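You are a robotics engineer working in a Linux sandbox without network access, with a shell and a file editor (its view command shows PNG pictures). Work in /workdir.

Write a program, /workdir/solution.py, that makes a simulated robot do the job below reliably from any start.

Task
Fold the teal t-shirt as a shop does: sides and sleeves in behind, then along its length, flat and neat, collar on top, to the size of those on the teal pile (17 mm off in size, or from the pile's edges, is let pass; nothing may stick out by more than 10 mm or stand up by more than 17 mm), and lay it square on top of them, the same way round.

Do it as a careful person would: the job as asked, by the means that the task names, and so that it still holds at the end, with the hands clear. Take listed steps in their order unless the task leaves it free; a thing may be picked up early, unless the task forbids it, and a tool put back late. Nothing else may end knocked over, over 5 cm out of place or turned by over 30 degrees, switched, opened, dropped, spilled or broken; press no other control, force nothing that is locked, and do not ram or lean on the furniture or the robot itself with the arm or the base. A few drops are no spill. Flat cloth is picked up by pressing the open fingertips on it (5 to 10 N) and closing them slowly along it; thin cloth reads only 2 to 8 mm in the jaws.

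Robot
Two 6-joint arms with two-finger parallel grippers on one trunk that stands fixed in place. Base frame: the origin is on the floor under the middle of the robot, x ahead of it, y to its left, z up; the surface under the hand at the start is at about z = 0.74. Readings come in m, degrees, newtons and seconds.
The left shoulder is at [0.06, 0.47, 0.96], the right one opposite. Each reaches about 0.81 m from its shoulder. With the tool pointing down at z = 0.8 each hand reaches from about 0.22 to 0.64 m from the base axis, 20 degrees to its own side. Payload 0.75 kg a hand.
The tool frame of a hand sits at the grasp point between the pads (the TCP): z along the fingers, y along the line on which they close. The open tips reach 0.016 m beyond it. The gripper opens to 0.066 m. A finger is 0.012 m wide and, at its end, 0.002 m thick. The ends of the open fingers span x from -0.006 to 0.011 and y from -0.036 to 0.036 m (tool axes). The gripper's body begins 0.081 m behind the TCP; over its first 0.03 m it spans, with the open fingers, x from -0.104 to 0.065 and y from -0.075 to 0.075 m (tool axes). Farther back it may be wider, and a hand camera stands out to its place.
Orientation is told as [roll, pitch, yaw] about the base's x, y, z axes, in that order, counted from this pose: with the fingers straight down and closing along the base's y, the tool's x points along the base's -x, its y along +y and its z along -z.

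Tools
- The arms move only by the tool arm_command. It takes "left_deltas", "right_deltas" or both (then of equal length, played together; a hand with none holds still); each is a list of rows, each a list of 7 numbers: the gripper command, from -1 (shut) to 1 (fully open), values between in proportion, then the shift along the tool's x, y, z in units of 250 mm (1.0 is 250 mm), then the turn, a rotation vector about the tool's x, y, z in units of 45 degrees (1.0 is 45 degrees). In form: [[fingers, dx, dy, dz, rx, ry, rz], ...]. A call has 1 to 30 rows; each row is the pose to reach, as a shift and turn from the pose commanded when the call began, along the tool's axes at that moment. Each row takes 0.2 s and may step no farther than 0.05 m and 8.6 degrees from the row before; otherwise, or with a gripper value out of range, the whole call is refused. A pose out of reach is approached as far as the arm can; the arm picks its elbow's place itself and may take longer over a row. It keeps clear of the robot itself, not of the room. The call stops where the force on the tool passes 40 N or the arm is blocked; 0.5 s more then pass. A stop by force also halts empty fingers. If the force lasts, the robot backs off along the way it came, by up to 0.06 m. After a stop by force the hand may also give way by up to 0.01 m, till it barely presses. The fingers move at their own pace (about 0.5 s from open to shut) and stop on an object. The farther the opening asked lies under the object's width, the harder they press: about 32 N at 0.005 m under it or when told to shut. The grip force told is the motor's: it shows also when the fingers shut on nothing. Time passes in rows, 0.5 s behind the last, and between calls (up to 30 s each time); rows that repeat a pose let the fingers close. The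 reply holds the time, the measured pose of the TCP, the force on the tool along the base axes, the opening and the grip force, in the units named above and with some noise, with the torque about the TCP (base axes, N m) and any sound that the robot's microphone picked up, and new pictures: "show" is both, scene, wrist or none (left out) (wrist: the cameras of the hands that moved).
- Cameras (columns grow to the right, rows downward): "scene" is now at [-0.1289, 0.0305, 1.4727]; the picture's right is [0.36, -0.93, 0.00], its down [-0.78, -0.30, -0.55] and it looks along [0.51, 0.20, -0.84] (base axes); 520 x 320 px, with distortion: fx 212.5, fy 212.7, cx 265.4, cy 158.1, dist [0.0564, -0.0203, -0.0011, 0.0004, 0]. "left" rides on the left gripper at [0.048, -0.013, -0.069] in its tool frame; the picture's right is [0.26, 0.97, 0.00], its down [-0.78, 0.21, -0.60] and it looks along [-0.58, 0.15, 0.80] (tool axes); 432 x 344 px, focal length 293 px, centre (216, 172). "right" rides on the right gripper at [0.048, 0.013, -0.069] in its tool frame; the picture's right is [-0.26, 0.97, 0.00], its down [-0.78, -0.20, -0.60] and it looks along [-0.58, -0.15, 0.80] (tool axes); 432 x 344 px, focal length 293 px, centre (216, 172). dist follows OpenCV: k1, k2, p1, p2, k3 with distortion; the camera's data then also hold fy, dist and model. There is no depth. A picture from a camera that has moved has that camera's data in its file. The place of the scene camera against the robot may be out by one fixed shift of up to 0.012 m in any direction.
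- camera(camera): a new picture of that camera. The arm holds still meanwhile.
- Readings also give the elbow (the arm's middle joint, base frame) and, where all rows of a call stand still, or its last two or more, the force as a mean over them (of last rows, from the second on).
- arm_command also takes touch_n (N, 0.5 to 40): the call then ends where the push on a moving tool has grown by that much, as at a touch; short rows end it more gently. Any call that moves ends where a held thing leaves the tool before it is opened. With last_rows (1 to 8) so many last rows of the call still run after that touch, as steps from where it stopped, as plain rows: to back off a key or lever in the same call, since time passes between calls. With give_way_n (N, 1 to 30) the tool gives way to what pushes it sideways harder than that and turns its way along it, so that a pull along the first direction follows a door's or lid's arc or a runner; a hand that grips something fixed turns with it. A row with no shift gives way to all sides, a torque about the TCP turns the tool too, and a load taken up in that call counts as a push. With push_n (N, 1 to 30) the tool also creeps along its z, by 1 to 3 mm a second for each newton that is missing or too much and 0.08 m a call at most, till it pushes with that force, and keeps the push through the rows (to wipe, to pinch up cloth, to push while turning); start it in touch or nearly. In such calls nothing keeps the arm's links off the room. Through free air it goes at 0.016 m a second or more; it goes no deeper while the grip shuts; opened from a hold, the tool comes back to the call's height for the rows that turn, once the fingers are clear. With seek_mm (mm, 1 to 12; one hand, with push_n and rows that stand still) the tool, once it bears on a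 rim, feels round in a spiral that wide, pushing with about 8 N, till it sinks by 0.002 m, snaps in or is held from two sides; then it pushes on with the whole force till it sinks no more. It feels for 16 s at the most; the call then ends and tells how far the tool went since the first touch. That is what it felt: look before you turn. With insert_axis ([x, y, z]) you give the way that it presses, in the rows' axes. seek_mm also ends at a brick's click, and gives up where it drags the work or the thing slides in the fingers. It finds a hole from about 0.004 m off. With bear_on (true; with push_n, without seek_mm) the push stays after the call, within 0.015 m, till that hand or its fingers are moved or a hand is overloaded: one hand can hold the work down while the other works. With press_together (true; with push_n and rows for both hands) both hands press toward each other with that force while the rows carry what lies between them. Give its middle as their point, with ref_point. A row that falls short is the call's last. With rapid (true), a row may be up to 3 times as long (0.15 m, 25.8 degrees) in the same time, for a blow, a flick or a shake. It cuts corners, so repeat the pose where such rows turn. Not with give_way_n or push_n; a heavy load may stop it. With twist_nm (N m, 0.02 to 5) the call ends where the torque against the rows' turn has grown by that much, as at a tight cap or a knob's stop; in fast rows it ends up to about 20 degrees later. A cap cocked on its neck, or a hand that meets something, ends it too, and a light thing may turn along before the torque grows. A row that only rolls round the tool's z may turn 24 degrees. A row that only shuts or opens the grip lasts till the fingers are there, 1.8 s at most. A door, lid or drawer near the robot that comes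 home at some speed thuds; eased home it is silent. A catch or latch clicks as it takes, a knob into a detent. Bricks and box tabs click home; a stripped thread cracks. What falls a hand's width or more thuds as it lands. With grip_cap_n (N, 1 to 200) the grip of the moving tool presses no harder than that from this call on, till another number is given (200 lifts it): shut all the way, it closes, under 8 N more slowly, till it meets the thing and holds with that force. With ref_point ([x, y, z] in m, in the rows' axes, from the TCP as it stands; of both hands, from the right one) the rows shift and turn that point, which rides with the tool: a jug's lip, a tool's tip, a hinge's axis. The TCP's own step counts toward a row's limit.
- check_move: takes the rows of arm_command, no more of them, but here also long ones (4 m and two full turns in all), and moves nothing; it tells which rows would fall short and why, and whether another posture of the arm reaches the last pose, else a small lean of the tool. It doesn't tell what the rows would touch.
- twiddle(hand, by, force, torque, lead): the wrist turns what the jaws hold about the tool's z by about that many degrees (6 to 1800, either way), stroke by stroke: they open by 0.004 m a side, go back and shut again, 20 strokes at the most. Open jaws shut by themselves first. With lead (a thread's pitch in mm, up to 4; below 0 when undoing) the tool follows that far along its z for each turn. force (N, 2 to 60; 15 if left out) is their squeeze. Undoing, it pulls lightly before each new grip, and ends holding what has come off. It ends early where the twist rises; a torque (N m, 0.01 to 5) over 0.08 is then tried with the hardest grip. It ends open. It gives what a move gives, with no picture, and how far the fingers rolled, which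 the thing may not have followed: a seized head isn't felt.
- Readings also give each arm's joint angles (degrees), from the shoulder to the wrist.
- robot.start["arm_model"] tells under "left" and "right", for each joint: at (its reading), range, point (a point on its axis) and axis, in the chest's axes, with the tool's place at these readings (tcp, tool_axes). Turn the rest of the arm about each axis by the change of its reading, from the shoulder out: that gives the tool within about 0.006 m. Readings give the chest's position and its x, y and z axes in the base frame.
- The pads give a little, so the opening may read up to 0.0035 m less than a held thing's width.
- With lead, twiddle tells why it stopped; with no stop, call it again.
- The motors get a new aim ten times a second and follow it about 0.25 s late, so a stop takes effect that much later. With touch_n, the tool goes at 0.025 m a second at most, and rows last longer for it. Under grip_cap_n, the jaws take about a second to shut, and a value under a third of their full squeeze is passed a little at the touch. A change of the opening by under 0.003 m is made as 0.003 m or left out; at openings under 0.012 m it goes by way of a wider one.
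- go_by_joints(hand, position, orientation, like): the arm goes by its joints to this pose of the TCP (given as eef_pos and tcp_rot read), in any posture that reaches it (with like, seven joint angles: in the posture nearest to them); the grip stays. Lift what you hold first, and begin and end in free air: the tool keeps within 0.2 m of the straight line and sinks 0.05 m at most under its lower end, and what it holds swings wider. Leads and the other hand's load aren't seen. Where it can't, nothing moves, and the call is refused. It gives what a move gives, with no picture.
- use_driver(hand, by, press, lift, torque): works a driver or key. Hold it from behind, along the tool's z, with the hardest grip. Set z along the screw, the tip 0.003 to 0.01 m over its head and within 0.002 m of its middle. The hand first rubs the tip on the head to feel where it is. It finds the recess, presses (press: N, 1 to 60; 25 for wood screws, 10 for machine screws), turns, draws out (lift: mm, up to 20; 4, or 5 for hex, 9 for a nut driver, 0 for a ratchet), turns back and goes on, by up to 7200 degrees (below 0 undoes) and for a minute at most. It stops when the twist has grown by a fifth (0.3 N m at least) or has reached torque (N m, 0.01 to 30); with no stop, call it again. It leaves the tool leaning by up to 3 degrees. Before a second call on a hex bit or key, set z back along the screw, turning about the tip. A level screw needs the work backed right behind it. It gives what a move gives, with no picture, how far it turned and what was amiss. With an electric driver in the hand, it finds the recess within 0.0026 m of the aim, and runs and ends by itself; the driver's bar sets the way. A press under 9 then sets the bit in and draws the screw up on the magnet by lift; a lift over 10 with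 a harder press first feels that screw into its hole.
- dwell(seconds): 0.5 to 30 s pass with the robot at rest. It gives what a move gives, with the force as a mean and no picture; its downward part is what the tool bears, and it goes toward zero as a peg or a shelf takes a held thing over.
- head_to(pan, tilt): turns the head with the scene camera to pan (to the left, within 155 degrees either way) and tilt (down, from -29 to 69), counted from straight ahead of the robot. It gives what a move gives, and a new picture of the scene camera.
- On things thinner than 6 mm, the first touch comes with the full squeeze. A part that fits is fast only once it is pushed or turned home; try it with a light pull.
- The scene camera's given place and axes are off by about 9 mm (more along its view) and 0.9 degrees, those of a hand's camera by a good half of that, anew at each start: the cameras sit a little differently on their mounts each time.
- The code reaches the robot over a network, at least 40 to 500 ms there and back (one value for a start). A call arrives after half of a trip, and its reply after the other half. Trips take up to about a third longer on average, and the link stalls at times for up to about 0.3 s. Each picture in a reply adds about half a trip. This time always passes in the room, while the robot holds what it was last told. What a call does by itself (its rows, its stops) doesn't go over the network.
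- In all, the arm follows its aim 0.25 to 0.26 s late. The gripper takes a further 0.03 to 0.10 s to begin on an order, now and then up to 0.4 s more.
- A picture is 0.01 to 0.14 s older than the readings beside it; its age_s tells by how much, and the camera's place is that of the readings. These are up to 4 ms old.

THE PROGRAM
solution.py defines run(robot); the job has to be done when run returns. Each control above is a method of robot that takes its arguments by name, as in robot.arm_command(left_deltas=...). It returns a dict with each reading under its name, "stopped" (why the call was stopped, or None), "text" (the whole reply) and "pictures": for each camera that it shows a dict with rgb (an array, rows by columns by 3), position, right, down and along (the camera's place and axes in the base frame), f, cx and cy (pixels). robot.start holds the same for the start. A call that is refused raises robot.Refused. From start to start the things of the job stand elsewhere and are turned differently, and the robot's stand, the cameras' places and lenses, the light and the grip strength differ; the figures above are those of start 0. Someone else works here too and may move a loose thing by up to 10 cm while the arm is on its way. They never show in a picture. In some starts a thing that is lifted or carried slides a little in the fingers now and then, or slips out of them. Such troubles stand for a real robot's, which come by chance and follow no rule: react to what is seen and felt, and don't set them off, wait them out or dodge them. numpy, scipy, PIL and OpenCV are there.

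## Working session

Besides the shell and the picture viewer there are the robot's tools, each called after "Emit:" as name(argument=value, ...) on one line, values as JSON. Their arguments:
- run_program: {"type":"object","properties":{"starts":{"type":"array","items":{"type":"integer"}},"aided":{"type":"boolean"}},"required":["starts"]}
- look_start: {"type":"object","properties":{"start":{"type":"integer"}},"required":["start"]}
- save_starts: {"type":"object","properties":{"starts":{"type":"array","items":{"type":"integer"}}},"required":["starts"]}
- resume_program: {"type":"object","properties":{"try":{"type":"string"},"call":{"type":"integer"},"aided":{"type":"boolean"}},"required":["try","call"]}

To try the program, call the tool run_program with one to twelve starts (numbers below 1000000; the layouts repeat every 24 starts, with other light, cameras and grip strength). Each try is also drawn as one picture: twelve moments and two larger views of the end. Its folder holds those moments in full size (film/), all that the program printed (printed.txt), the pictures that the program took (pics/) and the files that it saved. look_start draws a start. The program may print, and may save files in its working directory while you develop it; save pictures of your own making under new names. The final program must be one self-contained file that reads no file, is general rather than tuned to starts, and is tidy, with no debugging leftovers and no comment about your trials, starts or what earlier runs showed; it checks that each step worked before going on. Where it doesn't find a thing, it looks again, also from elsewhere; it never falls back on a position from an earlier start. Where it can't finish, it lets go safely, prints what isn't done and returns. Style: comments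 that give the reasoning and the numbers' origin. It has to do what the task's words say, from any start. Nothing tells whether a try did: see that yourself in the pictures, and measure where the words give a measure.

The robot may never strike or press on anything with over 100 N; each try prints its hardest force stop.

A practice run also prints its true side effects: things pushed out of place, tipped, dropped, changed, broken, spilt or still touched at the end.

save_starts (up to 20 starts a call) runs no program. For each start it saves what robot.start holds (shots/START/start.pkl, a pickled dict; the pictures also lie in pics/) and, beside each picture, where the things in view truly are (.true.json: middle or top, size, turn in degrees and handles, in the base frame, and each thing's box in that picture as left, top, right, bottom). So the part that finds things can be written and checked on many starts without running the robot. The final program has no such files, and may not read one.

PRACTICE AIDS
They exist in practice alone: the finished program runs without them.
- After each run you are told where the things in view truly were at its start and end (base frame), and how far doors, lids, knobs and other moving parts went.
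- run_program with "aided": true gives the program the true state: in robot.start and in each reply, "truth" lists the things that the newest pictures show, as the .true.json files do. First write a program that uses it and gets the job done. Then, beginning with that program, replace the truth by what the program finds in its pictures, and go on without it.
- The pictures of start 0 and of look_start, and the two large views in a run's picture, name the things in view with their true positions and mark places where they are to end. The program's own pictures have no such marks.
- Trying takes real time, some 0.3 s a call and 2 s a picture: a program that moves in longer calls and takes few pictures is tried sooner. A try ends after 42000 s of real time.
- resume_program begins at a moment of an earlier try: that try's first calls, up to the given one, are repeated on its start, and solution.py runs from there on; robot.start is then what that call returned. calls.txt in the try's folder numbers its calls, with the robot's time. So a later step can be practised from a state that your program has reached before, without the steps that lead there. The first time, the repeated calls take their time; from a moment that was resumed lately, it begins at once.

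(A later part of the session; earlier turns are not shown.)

```bash
cd /workdir && sed -n 420,780p src/c_job.py
```

```text
        """Lays the side that still hangs from the hands over onto the shirt's back."""
        middle = (self.arms.tip('left') + self.arms.tip('right'))[:2] / 2
        point, normal = edge(self.shirt(), np.array([1.0, 0.0]), middle + [0.22, -0.06], 0.08)
        frame = Frame(point - HALF_BODY * normal, -left_of(normal))
        along = frame.of(middle)[0]
        (fold, hem_fold), cuff, hem = NEAR_FOLD, 0.225, 0.142
        slant = (fold - hem_fold) / 0.22

        def sides(at_cuff, at_hem):
            shortened = slant * (at_hem[0] + hem)
            return {'left': reaching('left', over(frame.at(along - 0.1575, at_cuff[0]), at_cuff[1]), pitched(-90)),
                    'right': reaching('right', over(frame.at(along + 0.1575 - shortened, at_hem[0]), at_hem[1]), pitched(-80))}
        self.carry(sides((-fold - 0.02, cuff - fold), (-hem_fold - 0.005, hem - hem_fold + 0.005)),
                   sides((-fold + 0.04, 0.8 * (cuff - fold)), (-hem_fold + 0.015, hem - hem_fold)),
                   sides((cuff - 2 * fold, 0.016), (hem - 2 * hem_fold, 0.014)), step=0.03, show='both')
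        self.let_go(left=0.012 * frame.across, right=0.012 * frame.across)

    def press(self, stations, push, step, retrace=False):
        """Presses the fingertips down, slides them through the stations, and lifts them off there or where they began."""
        def raised(station, rise):
            return {h: reaching(h, p.tip + rise * UP, p.axes, gap=p.gap) for h, p in station.items()}
        # Hands come and go at the height of the pile with the shirt on it and 5 cm more.
        high = max(0.09, TABLE + 0.15 - min(p.tip[2] for p in stations[0].values()))
        done = (self.arms.move(raised(stations[0], high), stations[0])
                and self.arms.move(*[stations[0]] * 9, *stations[1:], stations[-1], step=step, push_n=push, show='both'))
        if retrace and done:
            way_out = [*(raised(station, 0.015) for station in stations[-2::-1]), raised(stations[0], high)]
        else:
            way_out = [raised({h: self.arms.aim[h] for h in stations[0]}, rise) for rise in (0.03, high)]
        self.stand_back(*way_out, hands=tuple(stations[0]))
        return done

    def body_frame(self, outline):
        """The frame of the crosswise shirt, from its far side seam, with the origin at the collar; and its length."""
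        hem = farthest(outline, direction(-45))
        point, normal = edge(outline, np.array([1.0, 0.0]), hem + [0, 0.11], 0.09)
        frame = Frame(point - HALF_BODY * normal, -left_of(normal))
        ends = frame.of(outline)[:, 0]
        return Frame(frame.at(ends.min(), 0), frame.along), np.ptp(ends)

    def smooth(self):
        """Pulls out the pleat that hanging leaves at the armpit, and brings the far sleeve within reach."""
        frame, length = self.body_frame(self.shirt())
        goal = Frame(np.array([0.37, 0.36]), direction(-90))

        def pressed(frame, length):
            return {'left': Pose(over(frame.at(0.055, 0.01), 0.014), pitched(-50), 0.0),
                    'right': Pose(over(frame.at(length - 0.06, 0.01), 0.014), pitched(50), 0.0)}
        self.press([pressed(frame, length), pressed(goal, SHIRT_LENGTH + 0.025)], 6, 0.015)

    def half_folded(self):
        """Whether the shirt lies flat on its face, with a straight fold near the robot and the far sleeve out."""
        outline = self.shirt()
        frame, length = self.body_frame(outline)
        cuff = frame.of(farthest(outline, unit(frame.across - 0.35 * frame.along)))
        fold = frame.rim(outline, -1, np.arange(0.02, 0.41, 0.02))
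        return (abs(length - SHIRT_LENGTH) < 0.02 and np.linalg.norm(cuff - (0.105, 0.245)) < 0.035
                and 0.03 < fold.min() and fold.max() < 0.115 and printed_area(self.view('scene'), outline, 0.005) < 0.001)

    def fold_first_side(self):
        """Gets from the heap to a shirt that lies crosswise on its face with its near side folded in.

        A shirt that comes to lie badly is hung up anew by its far side, which also turns it over.
        """
        lying = 'heap'
        for _ in range(5):
            try:
                if lying == 'heap':
                    self.attempt(self.spread)
                    self.attempt(self.pinch_open_side, 2)
                else:
                    self.attempt(lambda: self.pinch(self.far_corners()))
                    self.carry({h: reaching(h, self.arms.tip(h) + [-0.03, 0, 0.12], self.arms.aim[h].axes) for h in HANDS})
                lying = 'heap'
                self.lay_crosswise()
                self.fold_near_side()
                self.smooth()
                lying = 'crosswise'
                if self.half_folded():
                    return
            except Trouble:
                lying = 'heap'
                self.put_down()
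        raise Trouble('the shirt does not come to lie flat')

    def near_fold_frame(self):
        outline = self.shirt()
        middle = (outline.min(0) + outline.max(0)) / 2
        point, normal = edge(outline, np.array([-1.0, 0.0]), middle, 0.18)
        return outline, Frame(point, left_of(normal))

    def far_corners(self):
        outline, frame = self.near_fold_frame()
        along, across = frame.along, frame.across
        to_cuff, to_hem = unit(across - 0.35 * along), unit(across + along)
        hem_part = outline[frame.of(outline)[:, 0] > 0.1]
        return {'left': Corner(farthest(outline, to_cuff), to_cuff, -0.006 * to_cuff, to_cuff, heading(along) + 20, roll=3,
                               opening=0.034, thickest=0.0045),
                'right': Corner(farthest(hem_part, to_hem), to_hem, -0.007 * across - 0.014 * along, across, heading(along), roll=2)}

    def fold_far_side(self):
        """Folds the far side and its sleeve in, so that a strip as wide as the pile is left."""
        self.pinch(self.far_corners())
        _, frame = self.near_fold_frame()
        along, across, yaw = frame.along, frame.across, heading(frame.along)
        (cuff_along, cuff), (hem_along, hem) = (frame.of(self.arms.tip(hand)) for hand in HANDS)
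        fold, hem_fold = STRIP
        cuff_end, hem_end = 2 * fold - cuff, 2 * hem_fold - hem
        # Where a fold runs aslant of the shirt, what is folded over it also shifts along the shirt.
        near_slant = (NEAR_FOLD[0] - NEAR_FOLD[1]) / 0.315
        far_slant = (fold - hem_fold - NEAR_FOLD[0] + NEAR_FOLD[1]) / 0.22

        def sides(at_cuff, at_hem, twist, lean):
            return {'left': reaching('left', over(frame.at(cuff_along - near_slant * (cuff - at_cuff[0]), at_cuff[0]), at_cuff[1]),
                                     leaned(pitched(yaw + twist), -across, lean)),
                    'right': reaching('right', over(frame.at(hem_along - (near_slant + far_slant) * (hem - at_hem[0]), at_hem[0]), at_hem[1]),
                                      leaned(pitched(yaw + lean / 2), -across, lean))}
        self.carry(sides((cuff - 0.04, 0.055), (hem - 0.012, 0.035), 15, 0), sides((hem_fold, 0.11), (hem_fold + 0.005, 0.072), 0, 0),
                   sides((cuff_end + 0.07, 0.08), (hem_end + 0.035, 0.058), -5, 8), step=0.035)
        # The hands stop short and go on by what the strip is still too wide: a fold moves half as far as its edge.
        rest, middle = 0.025, np.arange(-0.05, 0.07, 0.02)
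        for _ in range(3):
            self.carry(self.against_trail(sides((cuff_end + rest, 0.022), (hem_end + rest, 0.015), -6, 16)), step=0.03, show='both')
            outline = self.shirt(0.008)
            excess = np.median(frame.rim(outline, 1, middle) + frame.rim(outline, -1, middle)) - fold
            if excess < 0.003:
                break
            rest -= min(2 * excess, 0.04)
        self.let_go(left=-0.03 * unit(across + 0.3 * along), right=-0.02 * across)

    def rectangle(self, along, reach, height=0.006):
        """The folded shirt's frame, length and width; along is roughly its long direction."""
        outline = self.shirt(height)
        middle = outline.mean(0)
        (left, left_normal), (right, right_normal) = (edge(outline, side * left_of(along), middle, reach) for side in (1, -1))
        frame = Frame((left + right) / 2, -left_of(unit(left_normal - right_normal)))
        ends = frame.of(outline)[:, 0]
        return (Frame(frame.at((ends.min() + ends.max()) / 2, 0), frame.along), np.ptp(ends),
                (left - right) @ frame.across)

    def strip(self):
        """The frame and width of the shirt with both sides folded in."""
        frame, length, width = self.rectangle(direction(-90), 0.17)
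        if abs(length - SHIRT_LENGTH) > 0.04 or np.ptp(frame.of(self.shirt())[:, 1]) > STRIP[0] + 0.045:
            raise Trouble('the sides do not lie folded in')
        return frame, width

    def fold_length(self):
        """Lays the hem half over the sleeves, so that they stay in when the shirt is turned over."""
        outline = self.shirt()
        frame, width = self.strip()
        # The left hand reaches only the near corner, and only aslant; pitched, it also clears the right one.
        yaw = {hand: heading(frame.along) + 90 - 35 * SIDE[hand] for hand in HANDS}
        pitches, corners = (26, -6), {}
        for hand, pitch in zip(HANDS, pitches):
            aside = -SIDE[hand] * frame.across
            corners[hand] = Corner(farthest(outline, unit(frame.along + aside)), unit(frame.along + aside),
                                   -0.01 * frame.along - 0.012 * aside, direction(yaw[hand] - 90), yaw[hand], pitch, roll=7)
        places = self.pinch(corners, via=[{h: Pose(over(c.place + [0, 0.1 * SIDE[h]], 0.16), pitched(c.yaw, c.pitch)) for h, c in corners.items()}])
        left, right = (frame.of(self.arms.tip(hand)) for hand in HANDS)
        start, (askew, half) = (left + right) / 2, (right - left) / 2
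        bite = np.mean([frame.of(place)[0] for place in places.values()]) - start[0] + 0.019

        def hem(frame, along, height, slope, lean):
            """The grip that is nearer the hem's edge leads in the cloth's own direction, or the strip would hang askew."""
            ahead, up = askew * direction(slope)
            return {h: reaching(h, over(frame.at(along - SIDE[h] * ahead, -SIDE[h] * (half + 0.003)), height - SIDE[h] * up),
                                leaned(pitched(yaw[h], pitch), -SIDE[h] * frame.along, turn))
                    for h, pitch, turn in zip(HANDS, pitches, lean)}
        # The hands share too little room for the whole fold, so they first draw the strip toward them.
        frame = Frame(frame.at(*start), frame.along)
        self.carry(hem(frame, 0.02, 0.1, 50, (8, 0)), step=0.035)
        self.carry(self.against_trail(hem(frame, frame.origin[1] + 0.195, 0.225, 75, (18, 0))), step=0.035, show='both')
        outline = self.shirt()
        tips = frame.at(frame.of(outline)[:, 0].min(), 0)
        point, normal = edge(outline, -frame.across, tips + 0.1 * frame.along, 0.06)
        collar = Frame(point - normal * width / 2, left_of(normal))
        # The hands stay as far off the strip's middle as they gripped it; the hem falls 3 mm outward.
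        collar = collar.moved(collar.of(outline)[:, 0].min(), 0.8 * start[1] - 0.003)
        along = collar.along
        self.carry(hem(collar, HEM_SHORT + bite + 0.17, 0.22, 90, (12, 0)), hem(collar, HEM_SHORT + bite + 0.05, 0.095, 120, (4, 16)), step=0.04, show='both')
        self.carry(self.against_trail(hem(collar, HEM_SHORT + bite, 0.032, 170, (0, 26))), step=0.03, show='both')
        self.let_go(left=-0.03 * along, right=-0.03 * along)

    def slide(self, way, height, push, hands=HANDS, behind=0.0, skew=0, part=0.012):
        """Presses shut fingers on a thing and slides it through the frames of way.

        Two hands stand side by side, this far behind its middle and askew by this angle. They lean
        apart, so pressing brings their tips together; parting them by as much keeps cloth taut.
        """
        frames = [a.toward(b, share) for a, b in zip(way, way[1:]) for share in np.arange(0, 1, 0.2)] + [way[-1]]
        pair = len(hands) - 1
        stations = []
        for i, frame in enumerate(frames):
            yaw, half = heading(frame.along) + skew, 0.065 + part * min(1, i / 2)
            stations.append({h: reaching(h, over(frame.at(-behind, 0) + pair * SIDE[h] * half * direction(yaw + 90), height),
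                                         pitched(yaw), 18 * pair, 0.0) for h in hands})
        return self.press(stations, push, 0.03)

    def make_room(self):
        """Slides the pile aside where it stands in the way of the hem."""
        overlap = pile_corners(self.pile)[:, 1].max() + 0.22
        if overlap > 0:
            goal = Frame(self.pile.origin - [0, overlap + 0.015], self.pile.along)
            self.slide([self.pile, goal], PILE_HEIGHT + 0.012, 10, ('right',))
            self.find_pile(goal.origin)

    def packet(self, along):
        """The frame (toward the crease) and the length of the folded shirt while it lies face down."""
        frame, length, width = self.rectangle(along, 0.08, 0.015)
        if abs(length - PILE_LENGTH) > 0.045 or abs(width - PILE_WIDTH) > 0.045:
            raise Trouble('the shirt does not lie folded')
        return frame, length

    def stage(self):
        """Turns the folded shirt's collar end toward the robot; it lags the fingers by a twelfth of the turn."""
        shirt = self.packet(direction(-90))[0]
        for _ in range(3):
            lag = shirt.turn_to(STAGE) / 12
            self.slide([shirt, STAGE.moved(0, 0, lag)], 0.03, 4, skew=min(40, 6 * lag))
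            shirt = self.packet(STAGE.along)[0]
            if shirt.near(STAGE, 0.03, 10):
                return
        raise Trouble('the folded shirt does not slide')

    def push(self, stroke):
        """The fingertips come down well clear of the pile and glide on the table."""
        poses = [stroke.pusher(0, CLEAR), *map(stroke.pusher, np.linspace(0, stroke.length, 2 + int(stroke.length / 0.04)))]
        self.press([{'right': reaching('right', pose.tip, pose.axes, gap=OPEN)} for pose in poses], 2, 0.015, retrace=True)
        self.find_pile(stroke.end().origin)

    def true_up(self):
        """Pushes the pile's top shirt back where it has slipped off those below it to the left."""
        pieces = self.view('scene').patches(grid_round(self.pile.origin, 0.25, 0.002), 2 / 3 * PILE_HEIGHT)
        slip = np.median(self.pile.rim(np.vstack([self.pile.origin, *pieces]), -1, (-0.05, 0, 0.05))) - PILE_WIDTH / 2
        # A neat pile reads up to 15 mm; the shirts' round edges make a slip look 15 mm less than it is.
        stroke = Stroke(self.pile, -90, slip + 0.025, 0)
        if slip > 0.022 and stroke.possible(0):
            self.push(stroke)

    def fetch_pile(self):
        """Slides the pile onto the bench: one hand brings it within reach of both, and both turn it."""
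        self.track_pile()
        for _ in range(14):
            way = BENCH.origin - self.pile.origin
            if way[1] > 0.03:
                # Short legs: even if the top shirt came along alone, its middle would stay over the others.
                goal = Frame(self.pile.origin + unit(way) * min(np.linalg.norm(way) + 0.01, 0.08), self.pile.along)
                self.slide([self.pile, goal], PILE_HEIGHT + 0.012, 10, ('right',))
            else:
                # The soft arms take up about 7 degrees of a turn.
                goal = BENCH.moved(0, 0, np.clip(2 * self.pile.turn_to(BENCH), -7, 7))
                self.slide([self.pile, goal], PILE_HEIGHT + 0.02, 6, part=0.006)
            self.find_pile(goal.origin)
            self.true_up()
            if self.pile.near(BENCH, 0.025, 8):
                return
        if not self.pile.near(BENCH, 0.045, 15):
            raise Trouble('the pile does not slide')

    def turn_onto_pile(self):
        """Takes the folded shirt by both ends of its crease, lets it hang and lays it face up on the pile."""
        shirt, length = self.packet(STAGE.along)

        def holding(frame, along, half, height, lean=0):
            yaw = heading(frame.along)
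            return {h: reaching(h, over(frame.at(along, half * SIDE[h]), height),
                                leaned(pitched(yaw + (90 - lean / 2) * SIDE[h], -14), -frame.along, lean)) for h in HANDS}
        self.pinch({h: Corner(shirt.at(length / 2 - 0.008, 0.09 * SIDE[h]), unit(SIDE[h] * shirt.across + shirt.along),
                              -0.008 * shirt.along - 0.02 * SIDE[h] * shirt.across, shirt.along, heading(shirt.along) + 90 * SIDE[h],
                              pitch=-14, roll=4, opening=0.045, height=0.015, shape='rounded') for h in HANDS},
                   hover=0.075, via=[holding(shirt, 0.1, 0.1, 0.2)])
        left, right = (self.arms.tip(hand)[:2] for hand in HANDS)
        start, half = Frame((left + right) / 2, -left_of(unit(left - right))), np.linalg.norm(left - right) / 2
        goal = self.pile.moved(-PILE_LENGTH / 2, 0.6 * shirt.of(start.origin)[1]).moved(*LAY)

        def at(along, height, lean=0):
            return holding(goal, along, half + 0.002, PILE_HEIGHT + height, lean)
        self.carry(holding(start, 0, half, 0.08), holding(start, 0.01, half + 0.002, 0.3), at(0.225, 0.255),
                   at(0.21, 0.21, 4), at(0.16, 0.15, 8), at(0.06, 0.08, 12), step=0.045, show='both')
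        self.carry(self.against_trail(at(0, 0.024, 15)), step=0.025, show='both')
        self.let_go(left=-0.02 * goal.along, right=-0.02 * goal.along)

    def from_above(self, height):
        """The frame and the outline of the pile's top shirt, as the right hand sees them from straight above."""
        view = self.look_down(self.pile.moved(0, 0, -90), PILE_HEIGHT)
        self.stand_back(hands=('right',))
        for frame, outline in folded_shirts(view, grid_round(self.pile.origin, 0.18, 0.001), height):
            if frame.near(self.pile, 0.08, 20):
                return frame, outline
        raise Trouble('the pile has no neat shirt on top')

    def lay_on_pile(self):
        # The hand's camera is off by centimetres from this far, but by the same in each look.
        seen = self.pile.way_to(self.from_above(PILE_HEIGHT)[0])
        self.attempt(self.turn_onto_pile, 2)
        self.pat()
        outline = self.pile.moved(*seen).of(self.from_above(PILE_HEIGHT + 0.013)[1])
        self.laid = self.folded(PILE_HEIGHT + 0.026, self.pile.origin).way_to(self.pile)
        if np.max(np.abs(outline) - (PILE_LENGTH / 2, PILE_WIDTH / 2)) > 0.017:
            raise Trouble('the shirt does not lie square on the pile')

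    def pat(self):
        """Presses the air out from under the shirt's thickest places: the sleeves and the crease."""
        def above(place, height):
            return {'right': reaching('right', over(self.pile.at(*place), PILE_HEIGHT + height), pitched(heading(self.pile.along)), gap=OPEN)}
        places = ((0.03, 0.04), (0.03, -0.04), (-0.02, 0), (-0.095, 0.04), (-0.095, -0.04))
        self.arms.move(above(places[0], 0.1))
        for place in places:
            self.arms.move(*(above(place, height) for height in (0.06, 0.008, 0.008, 0.07)), step=0.035)
        self.stand_back(hands=('right',))

    def return_pile(self):
        """Pushes the pile back by its lowest shirt: pressing on top would slide the folded shirt off."""
        for _ in range(9):
            strokes = way_home(self.pile, self.home)[1]
            if not strokes or self.pile.near(self.home, 0.025, 15):
                break
            self.push(strokes[0])
        if not self.pile.near(self.home, 0.04, 25):
            raise Trouble('the pile is not back in its place')

    def survey(self):
        self.calibrate()
        self.find_pile()
        self.home = self.pile
        self.make_room()

    def give_up(self):
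        """Lets go of the shirt and leaves the pile in its place."""
        self.put_down()
        if self.home is not None:
            self.track_pile()
            self.return_pile()


def run(robot):
    job = Job(robot)
    steps = [('finding the pile and the shirt', job.survey),
             ('folding the first side in', job.fold_first_side),
             ('folding the second side in', lambda: job.attempt(job.fold_far_side, 2)),
             ('folding the shirt along its length', lambda: job.attempt(job.fold_length, 2)),
             ('turning the folded shirt', job.stage),
             ('fetching the pile', job.fetch_pile),
             ('laying the shirt square on the pile', job.lay_on_pile),
             ('putting the pile back', job.return_pile)]
    try:
        while steps:
            steps[0][1]()
            del steps[0]
        print('Done: the shirt lies folded on the pile.')
    except (Trouble, robot.Refused) as trouble:
        print(f'Stopped, since {trouble}. Not done: {", ".join(name for name, _ in steps[:-1] or steps)}.')
        try:
            job.give_up()
        except (Trouble, robot.Refused) as trouble:
            print(f'The pile may not be in its place: {trouble}.')
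```

```bash
cd /workdir && cat src/b_vision.py src/z_dev.py; cat exp/p5.py; cat exp/p6.py; cat build.sh
```

```text
# ---------------------------------------------------------------- pictures

class View:
    """A picture with its camera, corrected by a turn and a shift in the camera's own axes."""

    def __init__(self, picture, correction=np.zeros(6)):
        self.picture = picture
        self.rgb = np.asarray(picture['rgb'], np.float32)
        axes = np.column_stack([picture['right'], picture['down'], picture['along']])
        self.eye = np.array(picture['position']) + axes @ correction[3:]
        self.axes = axes @ Rotation.from_rotvec(correction[:3]).as_matrix()

    def pixels(self, points):
        p = self.picture
        local = (points - self.eye) @ self.axes
        depth = np.maximum(local[..., 2], 1e-3)
        x, y = np.clip(local[..., 0] / depth, -2, 2), np.clip(local[..., 1] / depth, -2, 2)
        k1, k2, p1, p2, k3 = p.get('dist', (0, 0, 0, 0, 0))
        r2 = x * x + y * y
        radial = np.maximum(1 + r2 * (k1 + r2 * (k2 + r2 * k3)), 0.8)
        u = x * radial + 2 * p1 * x * y + p2 * (r2 + 2 * x * x)
        v = y * radial + 2 * p2 * x * y + p1 * (r2 + 2 * y * y)
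        return np.stack([u * p['f'] + p['cx'], v * p.get('fy', p['f']) + p['cy']], -1)

    def colours(self, grid, height):
        """The picture laid out on a grid of (x, y) places at this height; black where it ends."""
        points = np.concatenate([grid, np.full(grid.shape[:2] + (1,), TABLE + height)], -1)
        at = self.pixels(points).astype(np.float32)
        return cv2.remap(self.rgb, at[..., 0], at[..., 1], cv2.INTER_LINEAR)

    def patches(self, grid, height, without=None):
        """The outlines of the teal patches on a grid, as (x, y) points, largest first.

        What the solid with the corners `without` covers in the picture is left out.
        """
        cell = grid[1, 0, 0] - grid[0, 0, 0]
        teal = tealness(self.colours(grid, height))
        if without is not None:
            rays = without - self.eye
            cover = self.eye[:2] + rays[:, :2] * ((TABLE + height - self.eye[2]) / rays[:, 2:])
            cells = np.round((cover - grid[0, 0]) / cell).astype(np.int32)[:, ::-1]
            cv2.fillConvexPoly(teal, cv2.convexHull(np.ascontiguousarray(cells)), -1.0)
        sure = cv2.morphologyEx((teal > 0.07).astype(np.uint8), cv2.MORPH_OPEN, np.ones((3, 3)))
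        # The edge lies half way from wood to cloth; the grey robot does too, so only next to sure cloth.
        mask = (cv2.dilate(sure, np.ones((5, 5))) > 0) & (teal > -0.03)
        contours, _ = cv2.findContours(mask.astype(np.uint8), cv2.RETR_EXTERNAL, cv2.CHAIN_APPROX_NONE)
        contours = sorted(contours, key=cv2.contourArea, reverse=True)
        return [grid[c[:, 0, 1], c[:, 0, 0]] for c in contours if cv2.contourArea(c) * cell ** 2 > 1e-4]


def grid_round(centre, reach, cell):
    """Places (x, y) in rows and columns, out to reach on each side of centre."""
    xs, ys = (np.arange(c - r, c + r, cell) for c, r in zip(centre, np.broadcast_to(reach, 2)))
    return np.stack(np.meshgrid(xs, ys, indexing='ij'), -1)


def tealness(rgb):
    """About +0.2 on the cloth, -0.25 on wood and 0 on the robot, in light and in shadow."""
    return (np.minimum(rgb[..., 1], rgb[..., 2]) - rgb[..., 0]) / (rgb.sum(-1) + 10)


def area(outline):
    return cv2.contourArea(cv2.convexHull(outline.astype(np.float32)))


def farthest(points, way, band=0.002):
    """The middle of the points that lie farthest along a direction."""
    if not len(points):
        raise Trouble('a part of the shirt is not in view')
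    along = points @ way
    return points[along >= along.max() - band].mean(0)


def edge(outline, outward, middle, reach):
    """A point on the outline's straight edge and its normal, from the stretch within reach of middle."""
    along = left_of(outward)
    places = (outline - middle) @ along
    rim = [farthest(outline[near], outward, 0.001) for near in
           (np.abs(places - place) < 0.003 for place in np.arange(-reach, reach, 0.005)) if near.any()]
    if len(rim) < 8:
        raise Trouble('an edge of the shirt is not in view')
    x, y = ((np.array(rim) - middle) @ np.column_stack([along, outward])).T
    slope, offset = siegelslopes(y, x)          # by medians first, so a hand before the edge does no harm
    close = np.abs(y - offset - slope * x) <= max(0.005, np.median(np.abs(y - offset - slope * x)))
    slope, offset = np.polyfit(x[close], y[close], 1)
    return middle + offset * outward, unit(outward - slope * along)


def printed_area(view, outline, height):
    """How much of what lies well within an outline is not teal (m2)."""
    grid = grid_round((outline.min(0) + outline.max(0)) / 2, np.ptp(outline, axis=0) / 2 + 0.01, 0.002)
    inside = np.zeros(grid.shape[:2], np.uint8)
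    cv2.fillPoly(inside, [np.ascontiguousarray(np.round((outline - grid[0, 0]) / 0.002).astype(np.int32)[:, ::-1])], 1)
    return np.sum((cv2.erode(inside, np.ones((15, 15))) > 0) & (tealness(view.colours(grid, height)) < 0.04)) * 0.002 ** 2


def white_hills(view, outline, height):
    """The places (4 mm2 each) of each print of white hills, 55 cm2 in size, that lies within an outline."""
    grid = grid_round((outline.min(0) + outline.max(0)) / 2, np.ptp(outline, axis=0) / 2 + 0.05, 0.002)
    inside = np.zeros(grid.shape[:2], np.uint8)
    cells = np.round((outline - grid[0, 0]) / 0.002).astype(np.int32)[:, ::-1]
    cv2.fillConvexPoly(inside, cv2.convexHull(np.ascontiguousarray(cells)), 1)
    rgb = view.colours(grid, height)
    # In blue light the white is twice as bright as the cloth, the wood and the print's yellow.
    cloth, white = np.percentile(rgb[inside > 0, 2], (50, 97))
    _, labels = cv2.connectedComponents((rgb[..., 2] > (cloth + white) / 2).astype(np.uint8))
    sizes = np.bincount(labels[inside > 0])
    found = [grid[(labels == label) & (tealness(rgb) < 0.09)] for label in np.flatnonzero(sizes > 600) if label]
    return [hills for hills in found if 800 < len(hills) < 2000]


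def visible_tip(pose):
    """The last 5 mm of the fingers are too thin for the scene camera; their middle lies at tool x = 2.5 mm."""
    return pose.tip + pose.axes @ np.array([0.0025, 0.0, -0.005])


def fingertip_pixel(view, empty, pose):
    """Where the shut fingers end in a scene picture, or None; empty is that picture without the hands."""
    expected, behind = view.pixels(np.array([visible_tip(pose), pose.tip - 0.03 * pose.axes[:, 2]]))
    pointing = unit(expected - behind)
    offsets = np.stack(np.meshgrid(*[np.arange(-16, 16, 0.2)] * 2), -1)
    at = (expected + offsets).astype(np.float32)
    now, before = (cv2.remap(v.rgb, at[..., 0], at[..., 1], cv2.INTER_LINEAR) for v in (view, empty))
    if np.mean(tealness(before) < -0.05) < 0.9:
        return None
    ratio = now[..., 0] / (before[..., 0] + 1)
    # Half way from the wood's brightness to the black fingers'.
    dark = ratio < (np.percentile(ratio, 75) + np.percentile(ratio, 3)) / 2
    count, labels, stats, _ = cv2.connectedComponentsWithStats(dark.astype(np.uint8))
    if count < 2 or np.percentile(ratio, 3) > 0.55:
        return None
    end = farthest(offsets[labels == 1 + np.argmax(stats[1:, cv2.CC_STAT_AREA])], pointing, 0.8)
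    return expected + end if np.abs(end).max() < 13 else None


def scene_correction(picture, tips, pixels):
    """The camera's turn and shift that bring the fingertips to their pixels.

    The residuals are weighed by what is stated of them: the arms read to about a pixel, and the
    camera is off by about 0.9 degrees and, with its fixed shift, by about 12 mm.
    """
    spread = np.array([math.radians(0.7)] * 3 + [0.009] * 3)

    def residuals(scaled):
        return np.append(View(picture, scaled * spread).pixels(tips) - pixels, scaled)
    return least_squares(residuals, np.zeros(6), loss='soft_l1', f_scale=2.0).x * spread


def wrist_correction(pictures, pose):
    """The hand camera's shift across its view that puts the shut fingertips at their peak in its pictures."""
    # The fingers ride with the camera, so they alone are dark in every picture.
    bright = cv2.GaussianBlur(np.max([np.asarray(p['rgb'], np.float32).max(-1) for p in pictures], 0), (0, 0), 1.0)
    view = View(pictures[-1])
    peak = pose.tip + 0.0085 * pose.axes[:, 0]      # the corner of the fingers' end that faces the camera
    expected = view.pixels(peak)
    u, v = np.round(expected).astype(int)
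    window = bright[v - 60:v + 70, u - 70:u + 70].astype(np.uint8)
    dark = cv2.threshold(window, 0, 1, cv2.THRESH_BINARY_INV | cv2.THRESH_OTSU)[1]
    _, labels, stats, _ = cv2.connectedComponentsWithStats(dark)
    rows, columns = np.nonzero(labels == 1 + np.argmax(stats[1:, cv2.CC_STAT_AREA]))
    found = farthest(np.column_stack([columns + u - 70, rows + v - 60]), np.array([0, -1]), 2)
    depth = (peak - view.eye) @ view.axes[:, 2]
    return np.array([0, 0, 0, *((expected - found) * depth / view.picture['f']), 0])


# ======================= development harness (not part of the final program)
import inspect, pickle, time, os
LOGF = open('log.txt', 'w')
def say(*a): print(*[np.round(x, 4).tolist() if isinstance(x, np.ndarray) else x for x in a], file=LOGF, flush=True)
def things(r):
    t = r.get('truth'); return (t['things'] if isinstance(t, dict) else t) or []
def true_shirt(r):
    t = [x for x in things(r) if x['name'] == 'teal t-shirt']; return t[0] if t else None
def variant(batch):
    for k in range(100):
        try: os.close(os.open(f'/tmp/variant_{batch}_{k}', os.O_CREAT | os.O_EXCL)); return k
        except FileExistsError: pass
class Tap:
    def __init__(s, robot):
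        s.r = robot; s.start = robot.start; s.Refused = robot.Refused; s.t0 = time.time(); s.log = [('start', dict(robot.start), None)]; s.notes = []
    def __getattr__(s, name):
        def call(**kw):
            f = inspect.currentframe().f_back; names = []; arms = None
            while f and f.f_code.co_name not in ('run', 'core_run'):
                if f.f_code.co_name == 'move': arms = f.f_locals.get('self'); rows = f.f_locals['rows']; last = f.f_locals['last']
                elif not f.f_code.co_name.startswith(('<', 'wrapped')): names.append(f.f_code.co_name)
                f = f.f_back
            r = getattr(s.r, name)(**kw)
            hs = [h for h in HANDS if h + '_deltas' in kw]
            tag = '.'.join(names[::-1]) + ('!' if 'push_n' in kw else '') + ' ' + ('both' if len(hs) == 2 else hs[0] if hs else name)
            s.log.append((tag, dict(r), {h: tuple(rows[h][last]) for h in hs} if arms else None))
            say(f"[{len(s.log)-1}] {tag} t={r.get('time_s')} real={time.time()-s.t0:.0f}", r.get('stopped') or '', [l for l in r['text'].split('\n') if 'reach' in l or 'sound' in l] or '')
            for h in hs:
                R = tool_axes(r[h + '_tcp_rot']); tip = np.array(r[h + '_eef_pos']) + TIP * R[:, 2]
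                m = min(slack(h, p.tip, p.axes) for p in rows[h][1:])
                say('    ', h, 'tip', tip, r[h + '_tcp_rot'], 'err', np.round(1000 * (tip - rows[h][last].tip)).astype(int), 'F', r[h + '_contact_force'], 'gap', r[h + '_finger_gap'], f'!!slack {m:.3f}' if m < -0.002 else '', f"!!j7 {r[h+'_joint angles'][6]}" if abs(r[h+'_joint angles'][6])>168 else '')
            t = true_shirt(r)
            if t: say('     shirt', t['own_corners'], t['neck'], t['top_z'])
            return r
        return call
    def save(s): pickle.dump(s.log, open('log.pkl', 'wb'))

import glob
def resumed(robot,run):
    for d in glob.glob(f'/workdir/runs/{run}_start*'):
        if f"t={robot.start['time_s']} " not in open(d+'/log.txt').read(): continue
        for i,(t,r,c) in enumerate(pickle.load(open(d+'/log.pkl','rb'))):
            if r['time_s']==robot.start['time_s'] and np.allclose(r['left_eef_pos'],robot.start['left_eef_pos'],atol=0.0006) and np.allclose(r['right_eef_pos'],robot.start['right_eef_pos'],atol=0.0006):
                j=Job(robot); j.correction,p=pickle.load(open(d+'/state.pkl','rb')); j.pile=Frame(*p)
                pickle.dump((j.correction,tuple(j.pile)),open('state.pkl','wb'))
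                if c: j.arms.aim.update({h:Pose(*p) for h,p in c.items()})
                j.arms.reading=r
                return j,int(d.split('start')[-1]),t
def tell(j,tag=''):
    r=j.arms.reading; T=true_shirt(r); p=[x for x in things(r) if x['name'].startswith('fold') and x['centre'][2]>0.785]
    if T and p:
        f=Frame(np.array(p[0]['centre'][:2]),direction(p[0]['yaw']+90)); c=np.array(T['corners'])
        say('TELL',tag,p[0]['centre'],p[0]['yaw'],np.round(1000*np.c_[f.of(c),c[:,2]-0.802]).astype(int).tolist(),T['top_z'])
def slabs(j,tag):
    S=sorted([x for x in things(j.arms.reading) if x['name'].startswith('fold')],key=lambda x:-x['centre'][2])
    say('SLABS',tag,[(x['centre'][0],x['centre'][1],x['yaw']+90) for x in S])
def scan(j,place,height=0.02,back=True):
    axes = pitched(bearing('right', place) - 150, -37)
    camera = axes @ np.array([0.048, 0.013, -0.069 - TIP]); side=np.append(axes[:2,1],0)
    for k in (-1,1):
        st={'right': Pose(over(place, height + 0.33) - camera+0.04*k*side+0.03*np.append(unit(axes[:2,0]),0)*-1, axes, OPEN)}
        j.arms.move(st,st,st,show='wrist')
    if back: j.stand_back()
def _spy(name):
    f=getattr(Job,name)
    def wrapped(self,*a,**k):
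        r=f(self,*a,**k); say('  >',name,*[x for x in a if isinstance(x,str)],*([a[1].place] if name=='corner_close_up' else []),'->',short(r)); return r
    setattr(Job,name,wrapped)
def short(r):
    if isinstance(r,Frame): return f"F({r.origin[0]:.3f},{r.origin[1]:.3f},{heading(r.along):.1f})"
    if isinstance(r,tuple): return ' '.join(short(x) for x in r)
    return str(np.round(r,4)) if isinstance(r,(float,np.ndarray)) else str(r)
for n in ('corner_close_up','rectangle','body_frame','folded','half_folded'): _spy(n)
def _mishap(self,*a): Exception.__init__(self,*a); say('MISHAP',inspect.currentframe().f_back.f_code.co_name,*a)
Trouble.__init__=_mishap
def _after(name,g):
    f=getattr(Job,name)
    def wrapped(self,*a,**k):
        r=f(self,*a,**k); g(self); return r
    setattr(Job,name,wrapped)
def _keep(j): pickle.dump((j.correction,tuple(j.pile)),open('state.pkl','wb')); pickle.dump(tuple(j.home),open('home.pkl','wb')); say('HOME',short(j.home)); slabs(j,'start')
_after('survey',_keep)
_after('fetch_pile',lambda j:slabs(j,'fetched'))
_after('turn_onto_pile',lambda j:tell(j,'laid'))
_after('pat',lambda j:tell(j,'patted'))
_after('return_pile',lambda j:(slabs(j,'home'),tell(j,'end')))
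_way=way_home
def way_home(pile,home,most=4,margin=0.0,bound=np.inf):
    r=_way(pile,home,most,margin,bound)
    if not margin: say('PLAN',short(pile),round(r[0],3),[(s.side,round(s.length,3),round(s.bend*s.length),short(s.end())) for s in r[1]])
    return r
whole=run
def run(robot):
    t=Tap(robot)
    try: job(t)
    except Trouble as e: say('TROUBLE',e); print('TROUBLE',e)
    finally: t.save()
def _peek(f,h):
    def g(j): j.look_down(f,h); j.stand_back()
    return g
_after('fold_far_side',_peek(Frame(np.array([0.37,0.12]),direction(0)),0.0))
_after('stage',_peek(STAGE,0.02))
def job(robot):
    say('variant 0'); whole(robot)
def _peek(f,h):
    def g(j): j.look_down(f,h); j.stand_back()
    return g
_after('fold_far_side',_peek(Frame(np.array([0.37,0.12]),direction(0)),0.0))
_after('stage',_peek(STAGE,0.02))
def lay_on_pile(self):
    seen = self.pile.way_to(self.from_above(PILE_HEIGHT)[0])
    def look(tag):
        o = self.pile.moved(*seen).of(self.from_above(PILE_HEIGHT + 0.013)[1]); mid=(o.min(0)+o.max(0))/2
        say('LOOK',tag,np.round(1000*mid),np.round(1000*np.ptp(o,axis=0))); tell(self,tag); return mid
    self.attempt(self.turn_onto_pile, 2)
    look('laid')
    self.pat()
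    mid=look('pat')
    def above(place, height, yaw=0):
        return {'right': reaching('right', over(self.pile.at(*place), PILE_HEIGHT + height), pitched(heading(self.pile.along)+yaw), gap=OPEN)}
    places = ((0.08, 0.04), (0.08, -0.04), (0.055, 0), (0.0, 0.04), (0, -0.04), (-0.055, 0.04), (-0.055, -0.04), (-0.095, 0))
    self.arms.move(above(places[0], 0.1))
    for place in places:
        self.arms.move(*(above(place, height) for height in (0.06, 0.008, 0.008, 0.07)), step=0.035)
        T=true_shirt(self.arms.reading); say('PAT',place,T and round(1000*(T['top_z']-0.802)))
    mid=look('more')
    sign=-np.sign(mid[1]); shift=sign*0.012
    a=(0,sign*0.05); b=(0,sign*0.05+shift); say('NUDGE',shift)
    self.arms.move(above(a,0.12,90),above(a,0.05,90))
    self.arms.move(above(a,0.008,90),above(a,0.008,90),above(b,0.008,90),above(b,0.008,90),above(b,0.07,90),above(b,0.12,90),step=0.035)
    mid=look('nudged')
    self.laid = self.folded(PILE_HEIGHT + 0.026, self.pile.origin).way_to(self.pile)
Job.lay_on_pile=lay_on_pile
def job(robot):
    say('variant 0'); whole(robot)
#!/bin/bash
cd /workdir; cat src/a_base.py src/b_vision.py src/c_job.py src/z_dev.py exp/$1.py > solution.py; python3 -m py_compile solution.py && python3 -m pyflakes solution.py 2>/dev/null | grep -v "unused\|multiple" ; rm -f /tmp/variant_$1_*
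```

```bash
cd /workdir && grep -h "body" runs/08*/log.txt runs/07*/log.txt | cut -c1-420 | head -30; echo; grep -n -B8 -A8 "body" runs/084_start184/log.txt | cut -c1-260 | head -80
```

```text
  > body_frame -> F(0.342,0.244,-90.2) 0.4024
  > body_frame -> F(0.343,0.326,-86.3) 0.4325
  > body_frame -> F(0.343,0.250,-90.7) 0.4071
  > body_frame -> F(0.341,0.332,-85.8) 0.4398
  > body_frame -> F(0.349,0.253,-92.6) 0.4139
  > body_frame -> F(0.339,0.334,-85.8) 0.4432
  > body_frame -> F(0.359,0.236,-93.3) 0.4039
  > body_frame -> F(0.344,0.334,-86.2) 0.4396
[37] attempt.fold_far_side.let_go.stand_back both t=98.7 real=1840  ["left hand out of reach, approached as far as the arm can: row 3 (row 3: the arm would meet the robot's body; short by 0.006 m and 0.0 degrees)"]
[41] attempt.fold_length.pinch both t=107.7 real=1938  ["left hand out of reach, approached as far as the arm can: row 1 (row 1: the arm would meet the robot's body; short by 0.044 m and 1.0 degrees)"]
  > body_frame -> F(0.369,0.233,-94.4) 0.4048
  > body_frame -> F(0.354,0.336,-88.0) 0.4391
[37] attempt.fold_far_side.let_go.stand_back both t=98.1 real=1628  ["left hand out of reach, approached as far as the arm can: row 3 (row 3: the arm would meet the robot's body; short by 0.004 m and 0.0 degrees)"]
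[41] attempt.fold_length.pinch both t=106.8 real=1761  ["left hand out of reach, approached as far as the arm can: row 1 (row 1: the arm would meet the robot's body; short by 0.045 m and 1.0 degrees)"]
  > body_frame -> F(0.395,0.245,-97.7) 0.4261
  > body_frame -> F(0.343,0.339,-86.3) 0.4439
  > body_frame -> F(0.364,0.237,-95.8) 0.3888
  > body_frame -> F(0.334,0.330,-85.6) 0.4387
  > body_frame -> F(0.356,0.248,-93.9) 0.4181
  > body_frame -> F(0.341,0.333,-86.4) 0.4428
  > body_frame -> F(0.367,0.232,-94.8) 0.415
  > body_frame -> F(0.351,0.334,-87.5) 0.4398
  > body_frame -> F(0.397,0.248,-97.7) 0.4291
  > body_frame -> F(0.362,0.336,-89.6) 0.4401
  > body_frame -> F(0.377,0.226,-96.1) 0.4094
  > body_frame -> F(0.340,0.338,-85.8) 0.4427
[37] attempt.fold_far_side.let_go.stand_back both t=124.5 real=2185  ["left hand out of reach, approached as far as the arm can: row 3 (row 3: the arm would meet the robot's body; short by 0.007 m and 0.0 degrees)"]
[41] attempt.fold_length.pinch both t=134.9 real=2266  ["left hand out of reach, approached as far as the arm can: row 1 (row 1: the arm would meet the robot's body; short by 0.048 m and 1.0 degrees)"]
[19] fold_first_side.attempt.pinch_open_side.pinch both t=51.7 real=762  ["left hand out of reach, approached as far as the arm can: row 1 (row 1: the arm would meet the robot's body; short by 0.003 m and 0.0 degrees)"]
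[24] fold_first_side.attempt.pinch_open_side.pinch left t=60.4 real=997  ["left hand out of reach, approached as far as the arm can: row 1 (row 1: the arm would meet the robot's body; short by 0.004 m and 0.0 degrees)"]

105-[25] fold_first_side.fold_near_side.carry both t=67.0 real=1288  
106-     left tip [0.3956, 0.1534, 0.7496] [-0.7, 0.5, -90.3] err [-10, -1, -6] F [-2.2, 0.7, 1.8] gap 0.0028  
107-     right tip [0.2976, -0.1504, 0.7518] [-0.4, -0.3, -80.0] err [-3, -2, -2] F [-1.8, 0.3, 2.3] gap 0.0028  
108-     shirt [[0.5, -0.165, 0.742], [0.285, -0.155, 0.75], [0.391, 0.141, 0.744], [0.58, 0.134, 0.742]] [0.343, 0.222, 0.742] 0.777
109-[26] fold_first_side.fold_near_side.let_go.stand_back both t=71.8 real=1364  
110-     left tip [0.2989, 0.4502, 1.1096] [-0.5, -23.9, -20.2] err [-1, 0, -10] F [0.0, -1.5, 0.2] gap 0.0661  
111-     right tip [0.2992, -0.4516, 1.1114] [0.3, -23.6, 19.2] err [-1, -2, -9] F [-0.6, -0.1, -1.3] gap 0.0658  
112-     shirt [[0.5, -0.166, 0.742], [0.308, -0.156, 0.764], [0.4, 0.148, 0.745], [0.58, 0.134, 0.742]] [0.341, 0.223, 0.742] 0.775
113:  > body_frame -> F(0.359,0.236,-93.3) 0.4039
114-[27] fold_first_side.smooth.press both t=74.9 real=1368  
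115-     left tip [0.3669, 0.1828, 0.7518] [-0.2, 0.6, -49.3] err [1, 2, -2] F [0.6, -0.7, 0.7] gap 0.0  
116-     right tip [0.3512, -0.1112, 0.7531] [-0.2, 0.5, 49.5] err [2, -3, -1] F [-0.5, 0.0, 0.2] gap 0.0  
117-     shirt [[0.5, -0.166, 0.742], [0.308, -0.156, 0.764], [0.4, 0.148, 0.745], [0.58, 0.134, 0.742]] [0.341, 0.223, 0.742] 0.775
118-[28] fold_first_side.smooth.press! both t=79.3 real=1476  
119-     left tip [0.3795, 0.2967, 0.7428] [-0.2, -0.3, -50.5] err [0, -8, -11] F [-0.3, -4.6, 6.9] gap 0.0  
120-     right tip [0.3839, -0.0511, 0.7427] [-0.3, 0.5, 50.0] err [4, -6, -11] F [-1.8, -3.3, 6.6] gap 0.0  
121-     shirt [[0.534, -0.085, 0.742], [0.355, -0.089, 0.758], [0.411, 0.258, 0.746], [0.586, 0.228, 0.741]] [0.353, 0.334, 0.742] 0.77
122-[29] fold_first_side.smooth.press.stand_back both t=82.9 real=1508  
123-     left tip [0.2999, 0.4549, 1.1117] [-0.6, -23.6, -19.5] err [0, 5, -8] F [0.1, -0.3, -1.0] gap 0.0655  
124-     right tip [0.2951, -0.4514, 1.1071] [0.8, -23.8, 19.3] err [-5, -1, -13] F [-0.7, 0.1, -1.9] gap 0.0661  
125-     shirt [[0.535, -0.088, 0.742], [0.354, -0.093, 0.756], [0.413, 0.25, 0.746], [0.587, 0.231, 0.741]] [0.353, 0.324, 0.742] 0.769
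126:  > body_frame -> F(0.344,0.334,-86.2) 0.4396
127-  > half_folded -> True
128-  > folded -> F(0.463,-0.548,-32.2)
129-[30] attempt.fold_far_side.pinch both t=86.7 real=1512  
130-     left tip [0.5848, 0.2485, 0.7741] [-4.2, 1.4, -65.7] err [-3, 15, -8] F [-3.1, 0.6, 1.0] gap 0.0655  
131-     right tip [0.5166, -0.0732, 0.7728] [-3.1, 13.2, -87.7] err [-3, -3, -9] F [-2.9, -3.4, -0.4] gap 0.0661  
132-     shirt [[0.535, -0.088, 0.742], [0.354, -0.093, 0.756], [0.413, 0.25, 0.746], [0.587, 0.231, 0.741]] [0.353, 0.324, 0.742] 0.769
133-  > corner_close_up left [0.5933, 0.236] -> [0.5987 0.225 ]
134-  > corner_close_up right [0.5276, -0.0836] -> [ 0.5294 -0.0867]
--
151-[35] attempt.fold_far_side.carry both t=96.3 real=1761  
152-     left tip [0.3226, 0.1953, 0.7702] [16.0, 1.7, -90.2] err [2, 2, 2] F [0.3, -0.5, 1.4] gap 0.0024  
153-     right tip [0.4222, -0.0783, 0.7546] [14.4, -3.5, -77.0] err [0, -7, -16] F [2.0, 2.0, -0.9] gap 0.0024  
154-     shirt [[0.423, -0.084, 0.759], [0.374, -0.091, 0.753], [0.416, 0.246, 0.745], [0.323, 0.205, 0.771]] [0.358, 0.321, 0.742] 0.781
155-[36] attempt.fold_far_side.carry both t=97.3 real=1796  
156-     left tip [0.3004, 0.1978, 0.7607] [16.0, 2.0, -90.4] err [2, 4, 1] F [0.4, -0.1, -0.6] gap 0.0024  
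157-     right tip [0.4009, -0.077, 0.7538] [14.6, -3.6, -76.8] err [0, -6, -16] F [2.5, 2.8, -0.9] gap 0.0024  
158-     shirt [[0.402, -0.083, 0.759], [0.364, -0.087, 0.753], [0.414, 0.245, 0.747], [0.301, 0.207, 0.761]] [0.357, 0.321, 0.742] 0.771
159:[37] attempt.fold_far_side.let_go.stand_back both t=98.7 real=1840  ["left hand out of reach, approached as far as the arm can: row 3 (row 3: the arm would meet the robot's body; short by 0.006 m and 0.0 degrees)"]
160-     left tip [0.2755, 0.2051, 0.7591] [15.6, 2.7, -90.2] err [-24, -245, -361] F [0.6, -1.9, -1.3] gap 0.0252  
161-     right tip [0.3805, -0.0792, 0.7579] [14.8, -3.8, -77.0] err [81, 371, -362] F [1.6, 1.9, -1.3] gap 0.0252  
162-     shirt [[0.386, -0.087, 0.761], [0.363, -0.088, 0.753], [0.415, 0.245, 0.746], [0.296, 0.208, 0.756]] [0.357, 0.321, 0.742] 0.771
163-[38] attempt.g.look_down right t=100.8 real=1898  ['right hand out of reach, approached as far as the arm can: row 7 (row 7: joint 2 at its end (1 is at the shoulder); short by 0.038 m and 7.0 degrees)']
164-     right tip [0.6573, -0.0935, 0.7515] [14.1, 28.8, -117.6] err [288, -225, -261] F [-5.2, -2.6, 7.2] gap 0.0658 !!slack -0.008 
165-     shirt [[0.646, -0.076, 0.754], [0.538, -0.119, 0.75], [0.443, 0.211, 0.746], [0.364, 0.115, 0.752]] [0.359, 0.256, 0.742] 0.771
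166-[39] attempt.g.look_down right t=103.5 real=1930  
167-     right tip [0.3758, 0.1254, 0.9972] [13.0, 36.8, -71.5] err [6, -6, -15] F [-3.2, -4.2, -1.7] gap 0.0658  
168-     shirt [[0.623, -0.079, 0.761], [0.537, -0.119, 0.75], [0.443, 0.211, 0.746], [0.364, 0.115, 0.752]] [0.359, 0.256, 0.742] 0.772
169-[40] attempt.g.stand_back both t=106.8 real=1936  
170-     left tip [0.2746, 0.2054, 0.7595] [15.6, 2.7, -90.3] err [-25, -245, -360] F [0.1, -0.5, -1.5] gap 0.0655  
171-     right tip [0.2992, -0.4528, 1.1172] [0.3, -24.6, 18.5] err [-1, -3, -3] F [1.4, 0.1, 1.4] gap 0.0658  
172-     shirt [[0.623, -0.079, 0.761], [0.537, -0.119, 0.75], [0.443, 0.211, 0.746], [0.364, 0.115, 0.752]] [0.359, 0.256, 0.742] 0.772
173-  > folded -> F(0.463,-0.547,-32.1)
174-  > rectangle -> F(0.468,0.067,-59.1) 0.4236 0.179
175:[41] attempt.fold_length.pinch both t=107.7 real=1938  ["left hand out of reach, approached as far as the arm can: row 1 (row 1: the arm would meet the robot's body; short by 0.044 m and 1.0 degrees)"]
176-     left tip [0.2746, 0.2054, 0.7595] [15.6, 2.7, -90.3] err [-226, 340, -22] F [-0.2, -0.4, -0.9] gap 0.0655 !!slack -0.070 
177-     right tip [0.3217, -0.4329, 1.0979] [-0.8, -22.1, 22.8] err [-312, -368, 316] F [-0.1, -0.9, -0.4] gap 0.0658 !!slack -0.098 
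178-     shirt [[0.623, -0.079, 0.761], [0.537, -0.119, 0.75], [0.443, 0.211, 0.746], [0.364, 0.115, 0.752]] [0.359, 0.256, 0.742] 0.772
179-MISHAP pinch a corner cannot be reached
180-[42] attempt.put_down.let_go.stand_back both t=111.7 real=1942  
181-     left tip [0.2953, 0.4519, 1.1142] [-1.2, -25.3, -20.2] err [-5, 2, -6] F [-1.0, -0.9, -1.1] gap 0.0658  
182-     right tip [0.3032, -0.4499, 1.121] [-0.1, -25.0, 20.2] err [3, 0, 1] F [0.9, 0.5, 0.5] gap 0.0658  
183-     shirt [[0.623, -0.079, 0.761], [0.537, -0.119, 0.75], [0.443, 0.211, 0.746], [0.364, 0.115, 0.752]] [0.359, 0.256, 0.742] 0.772
```

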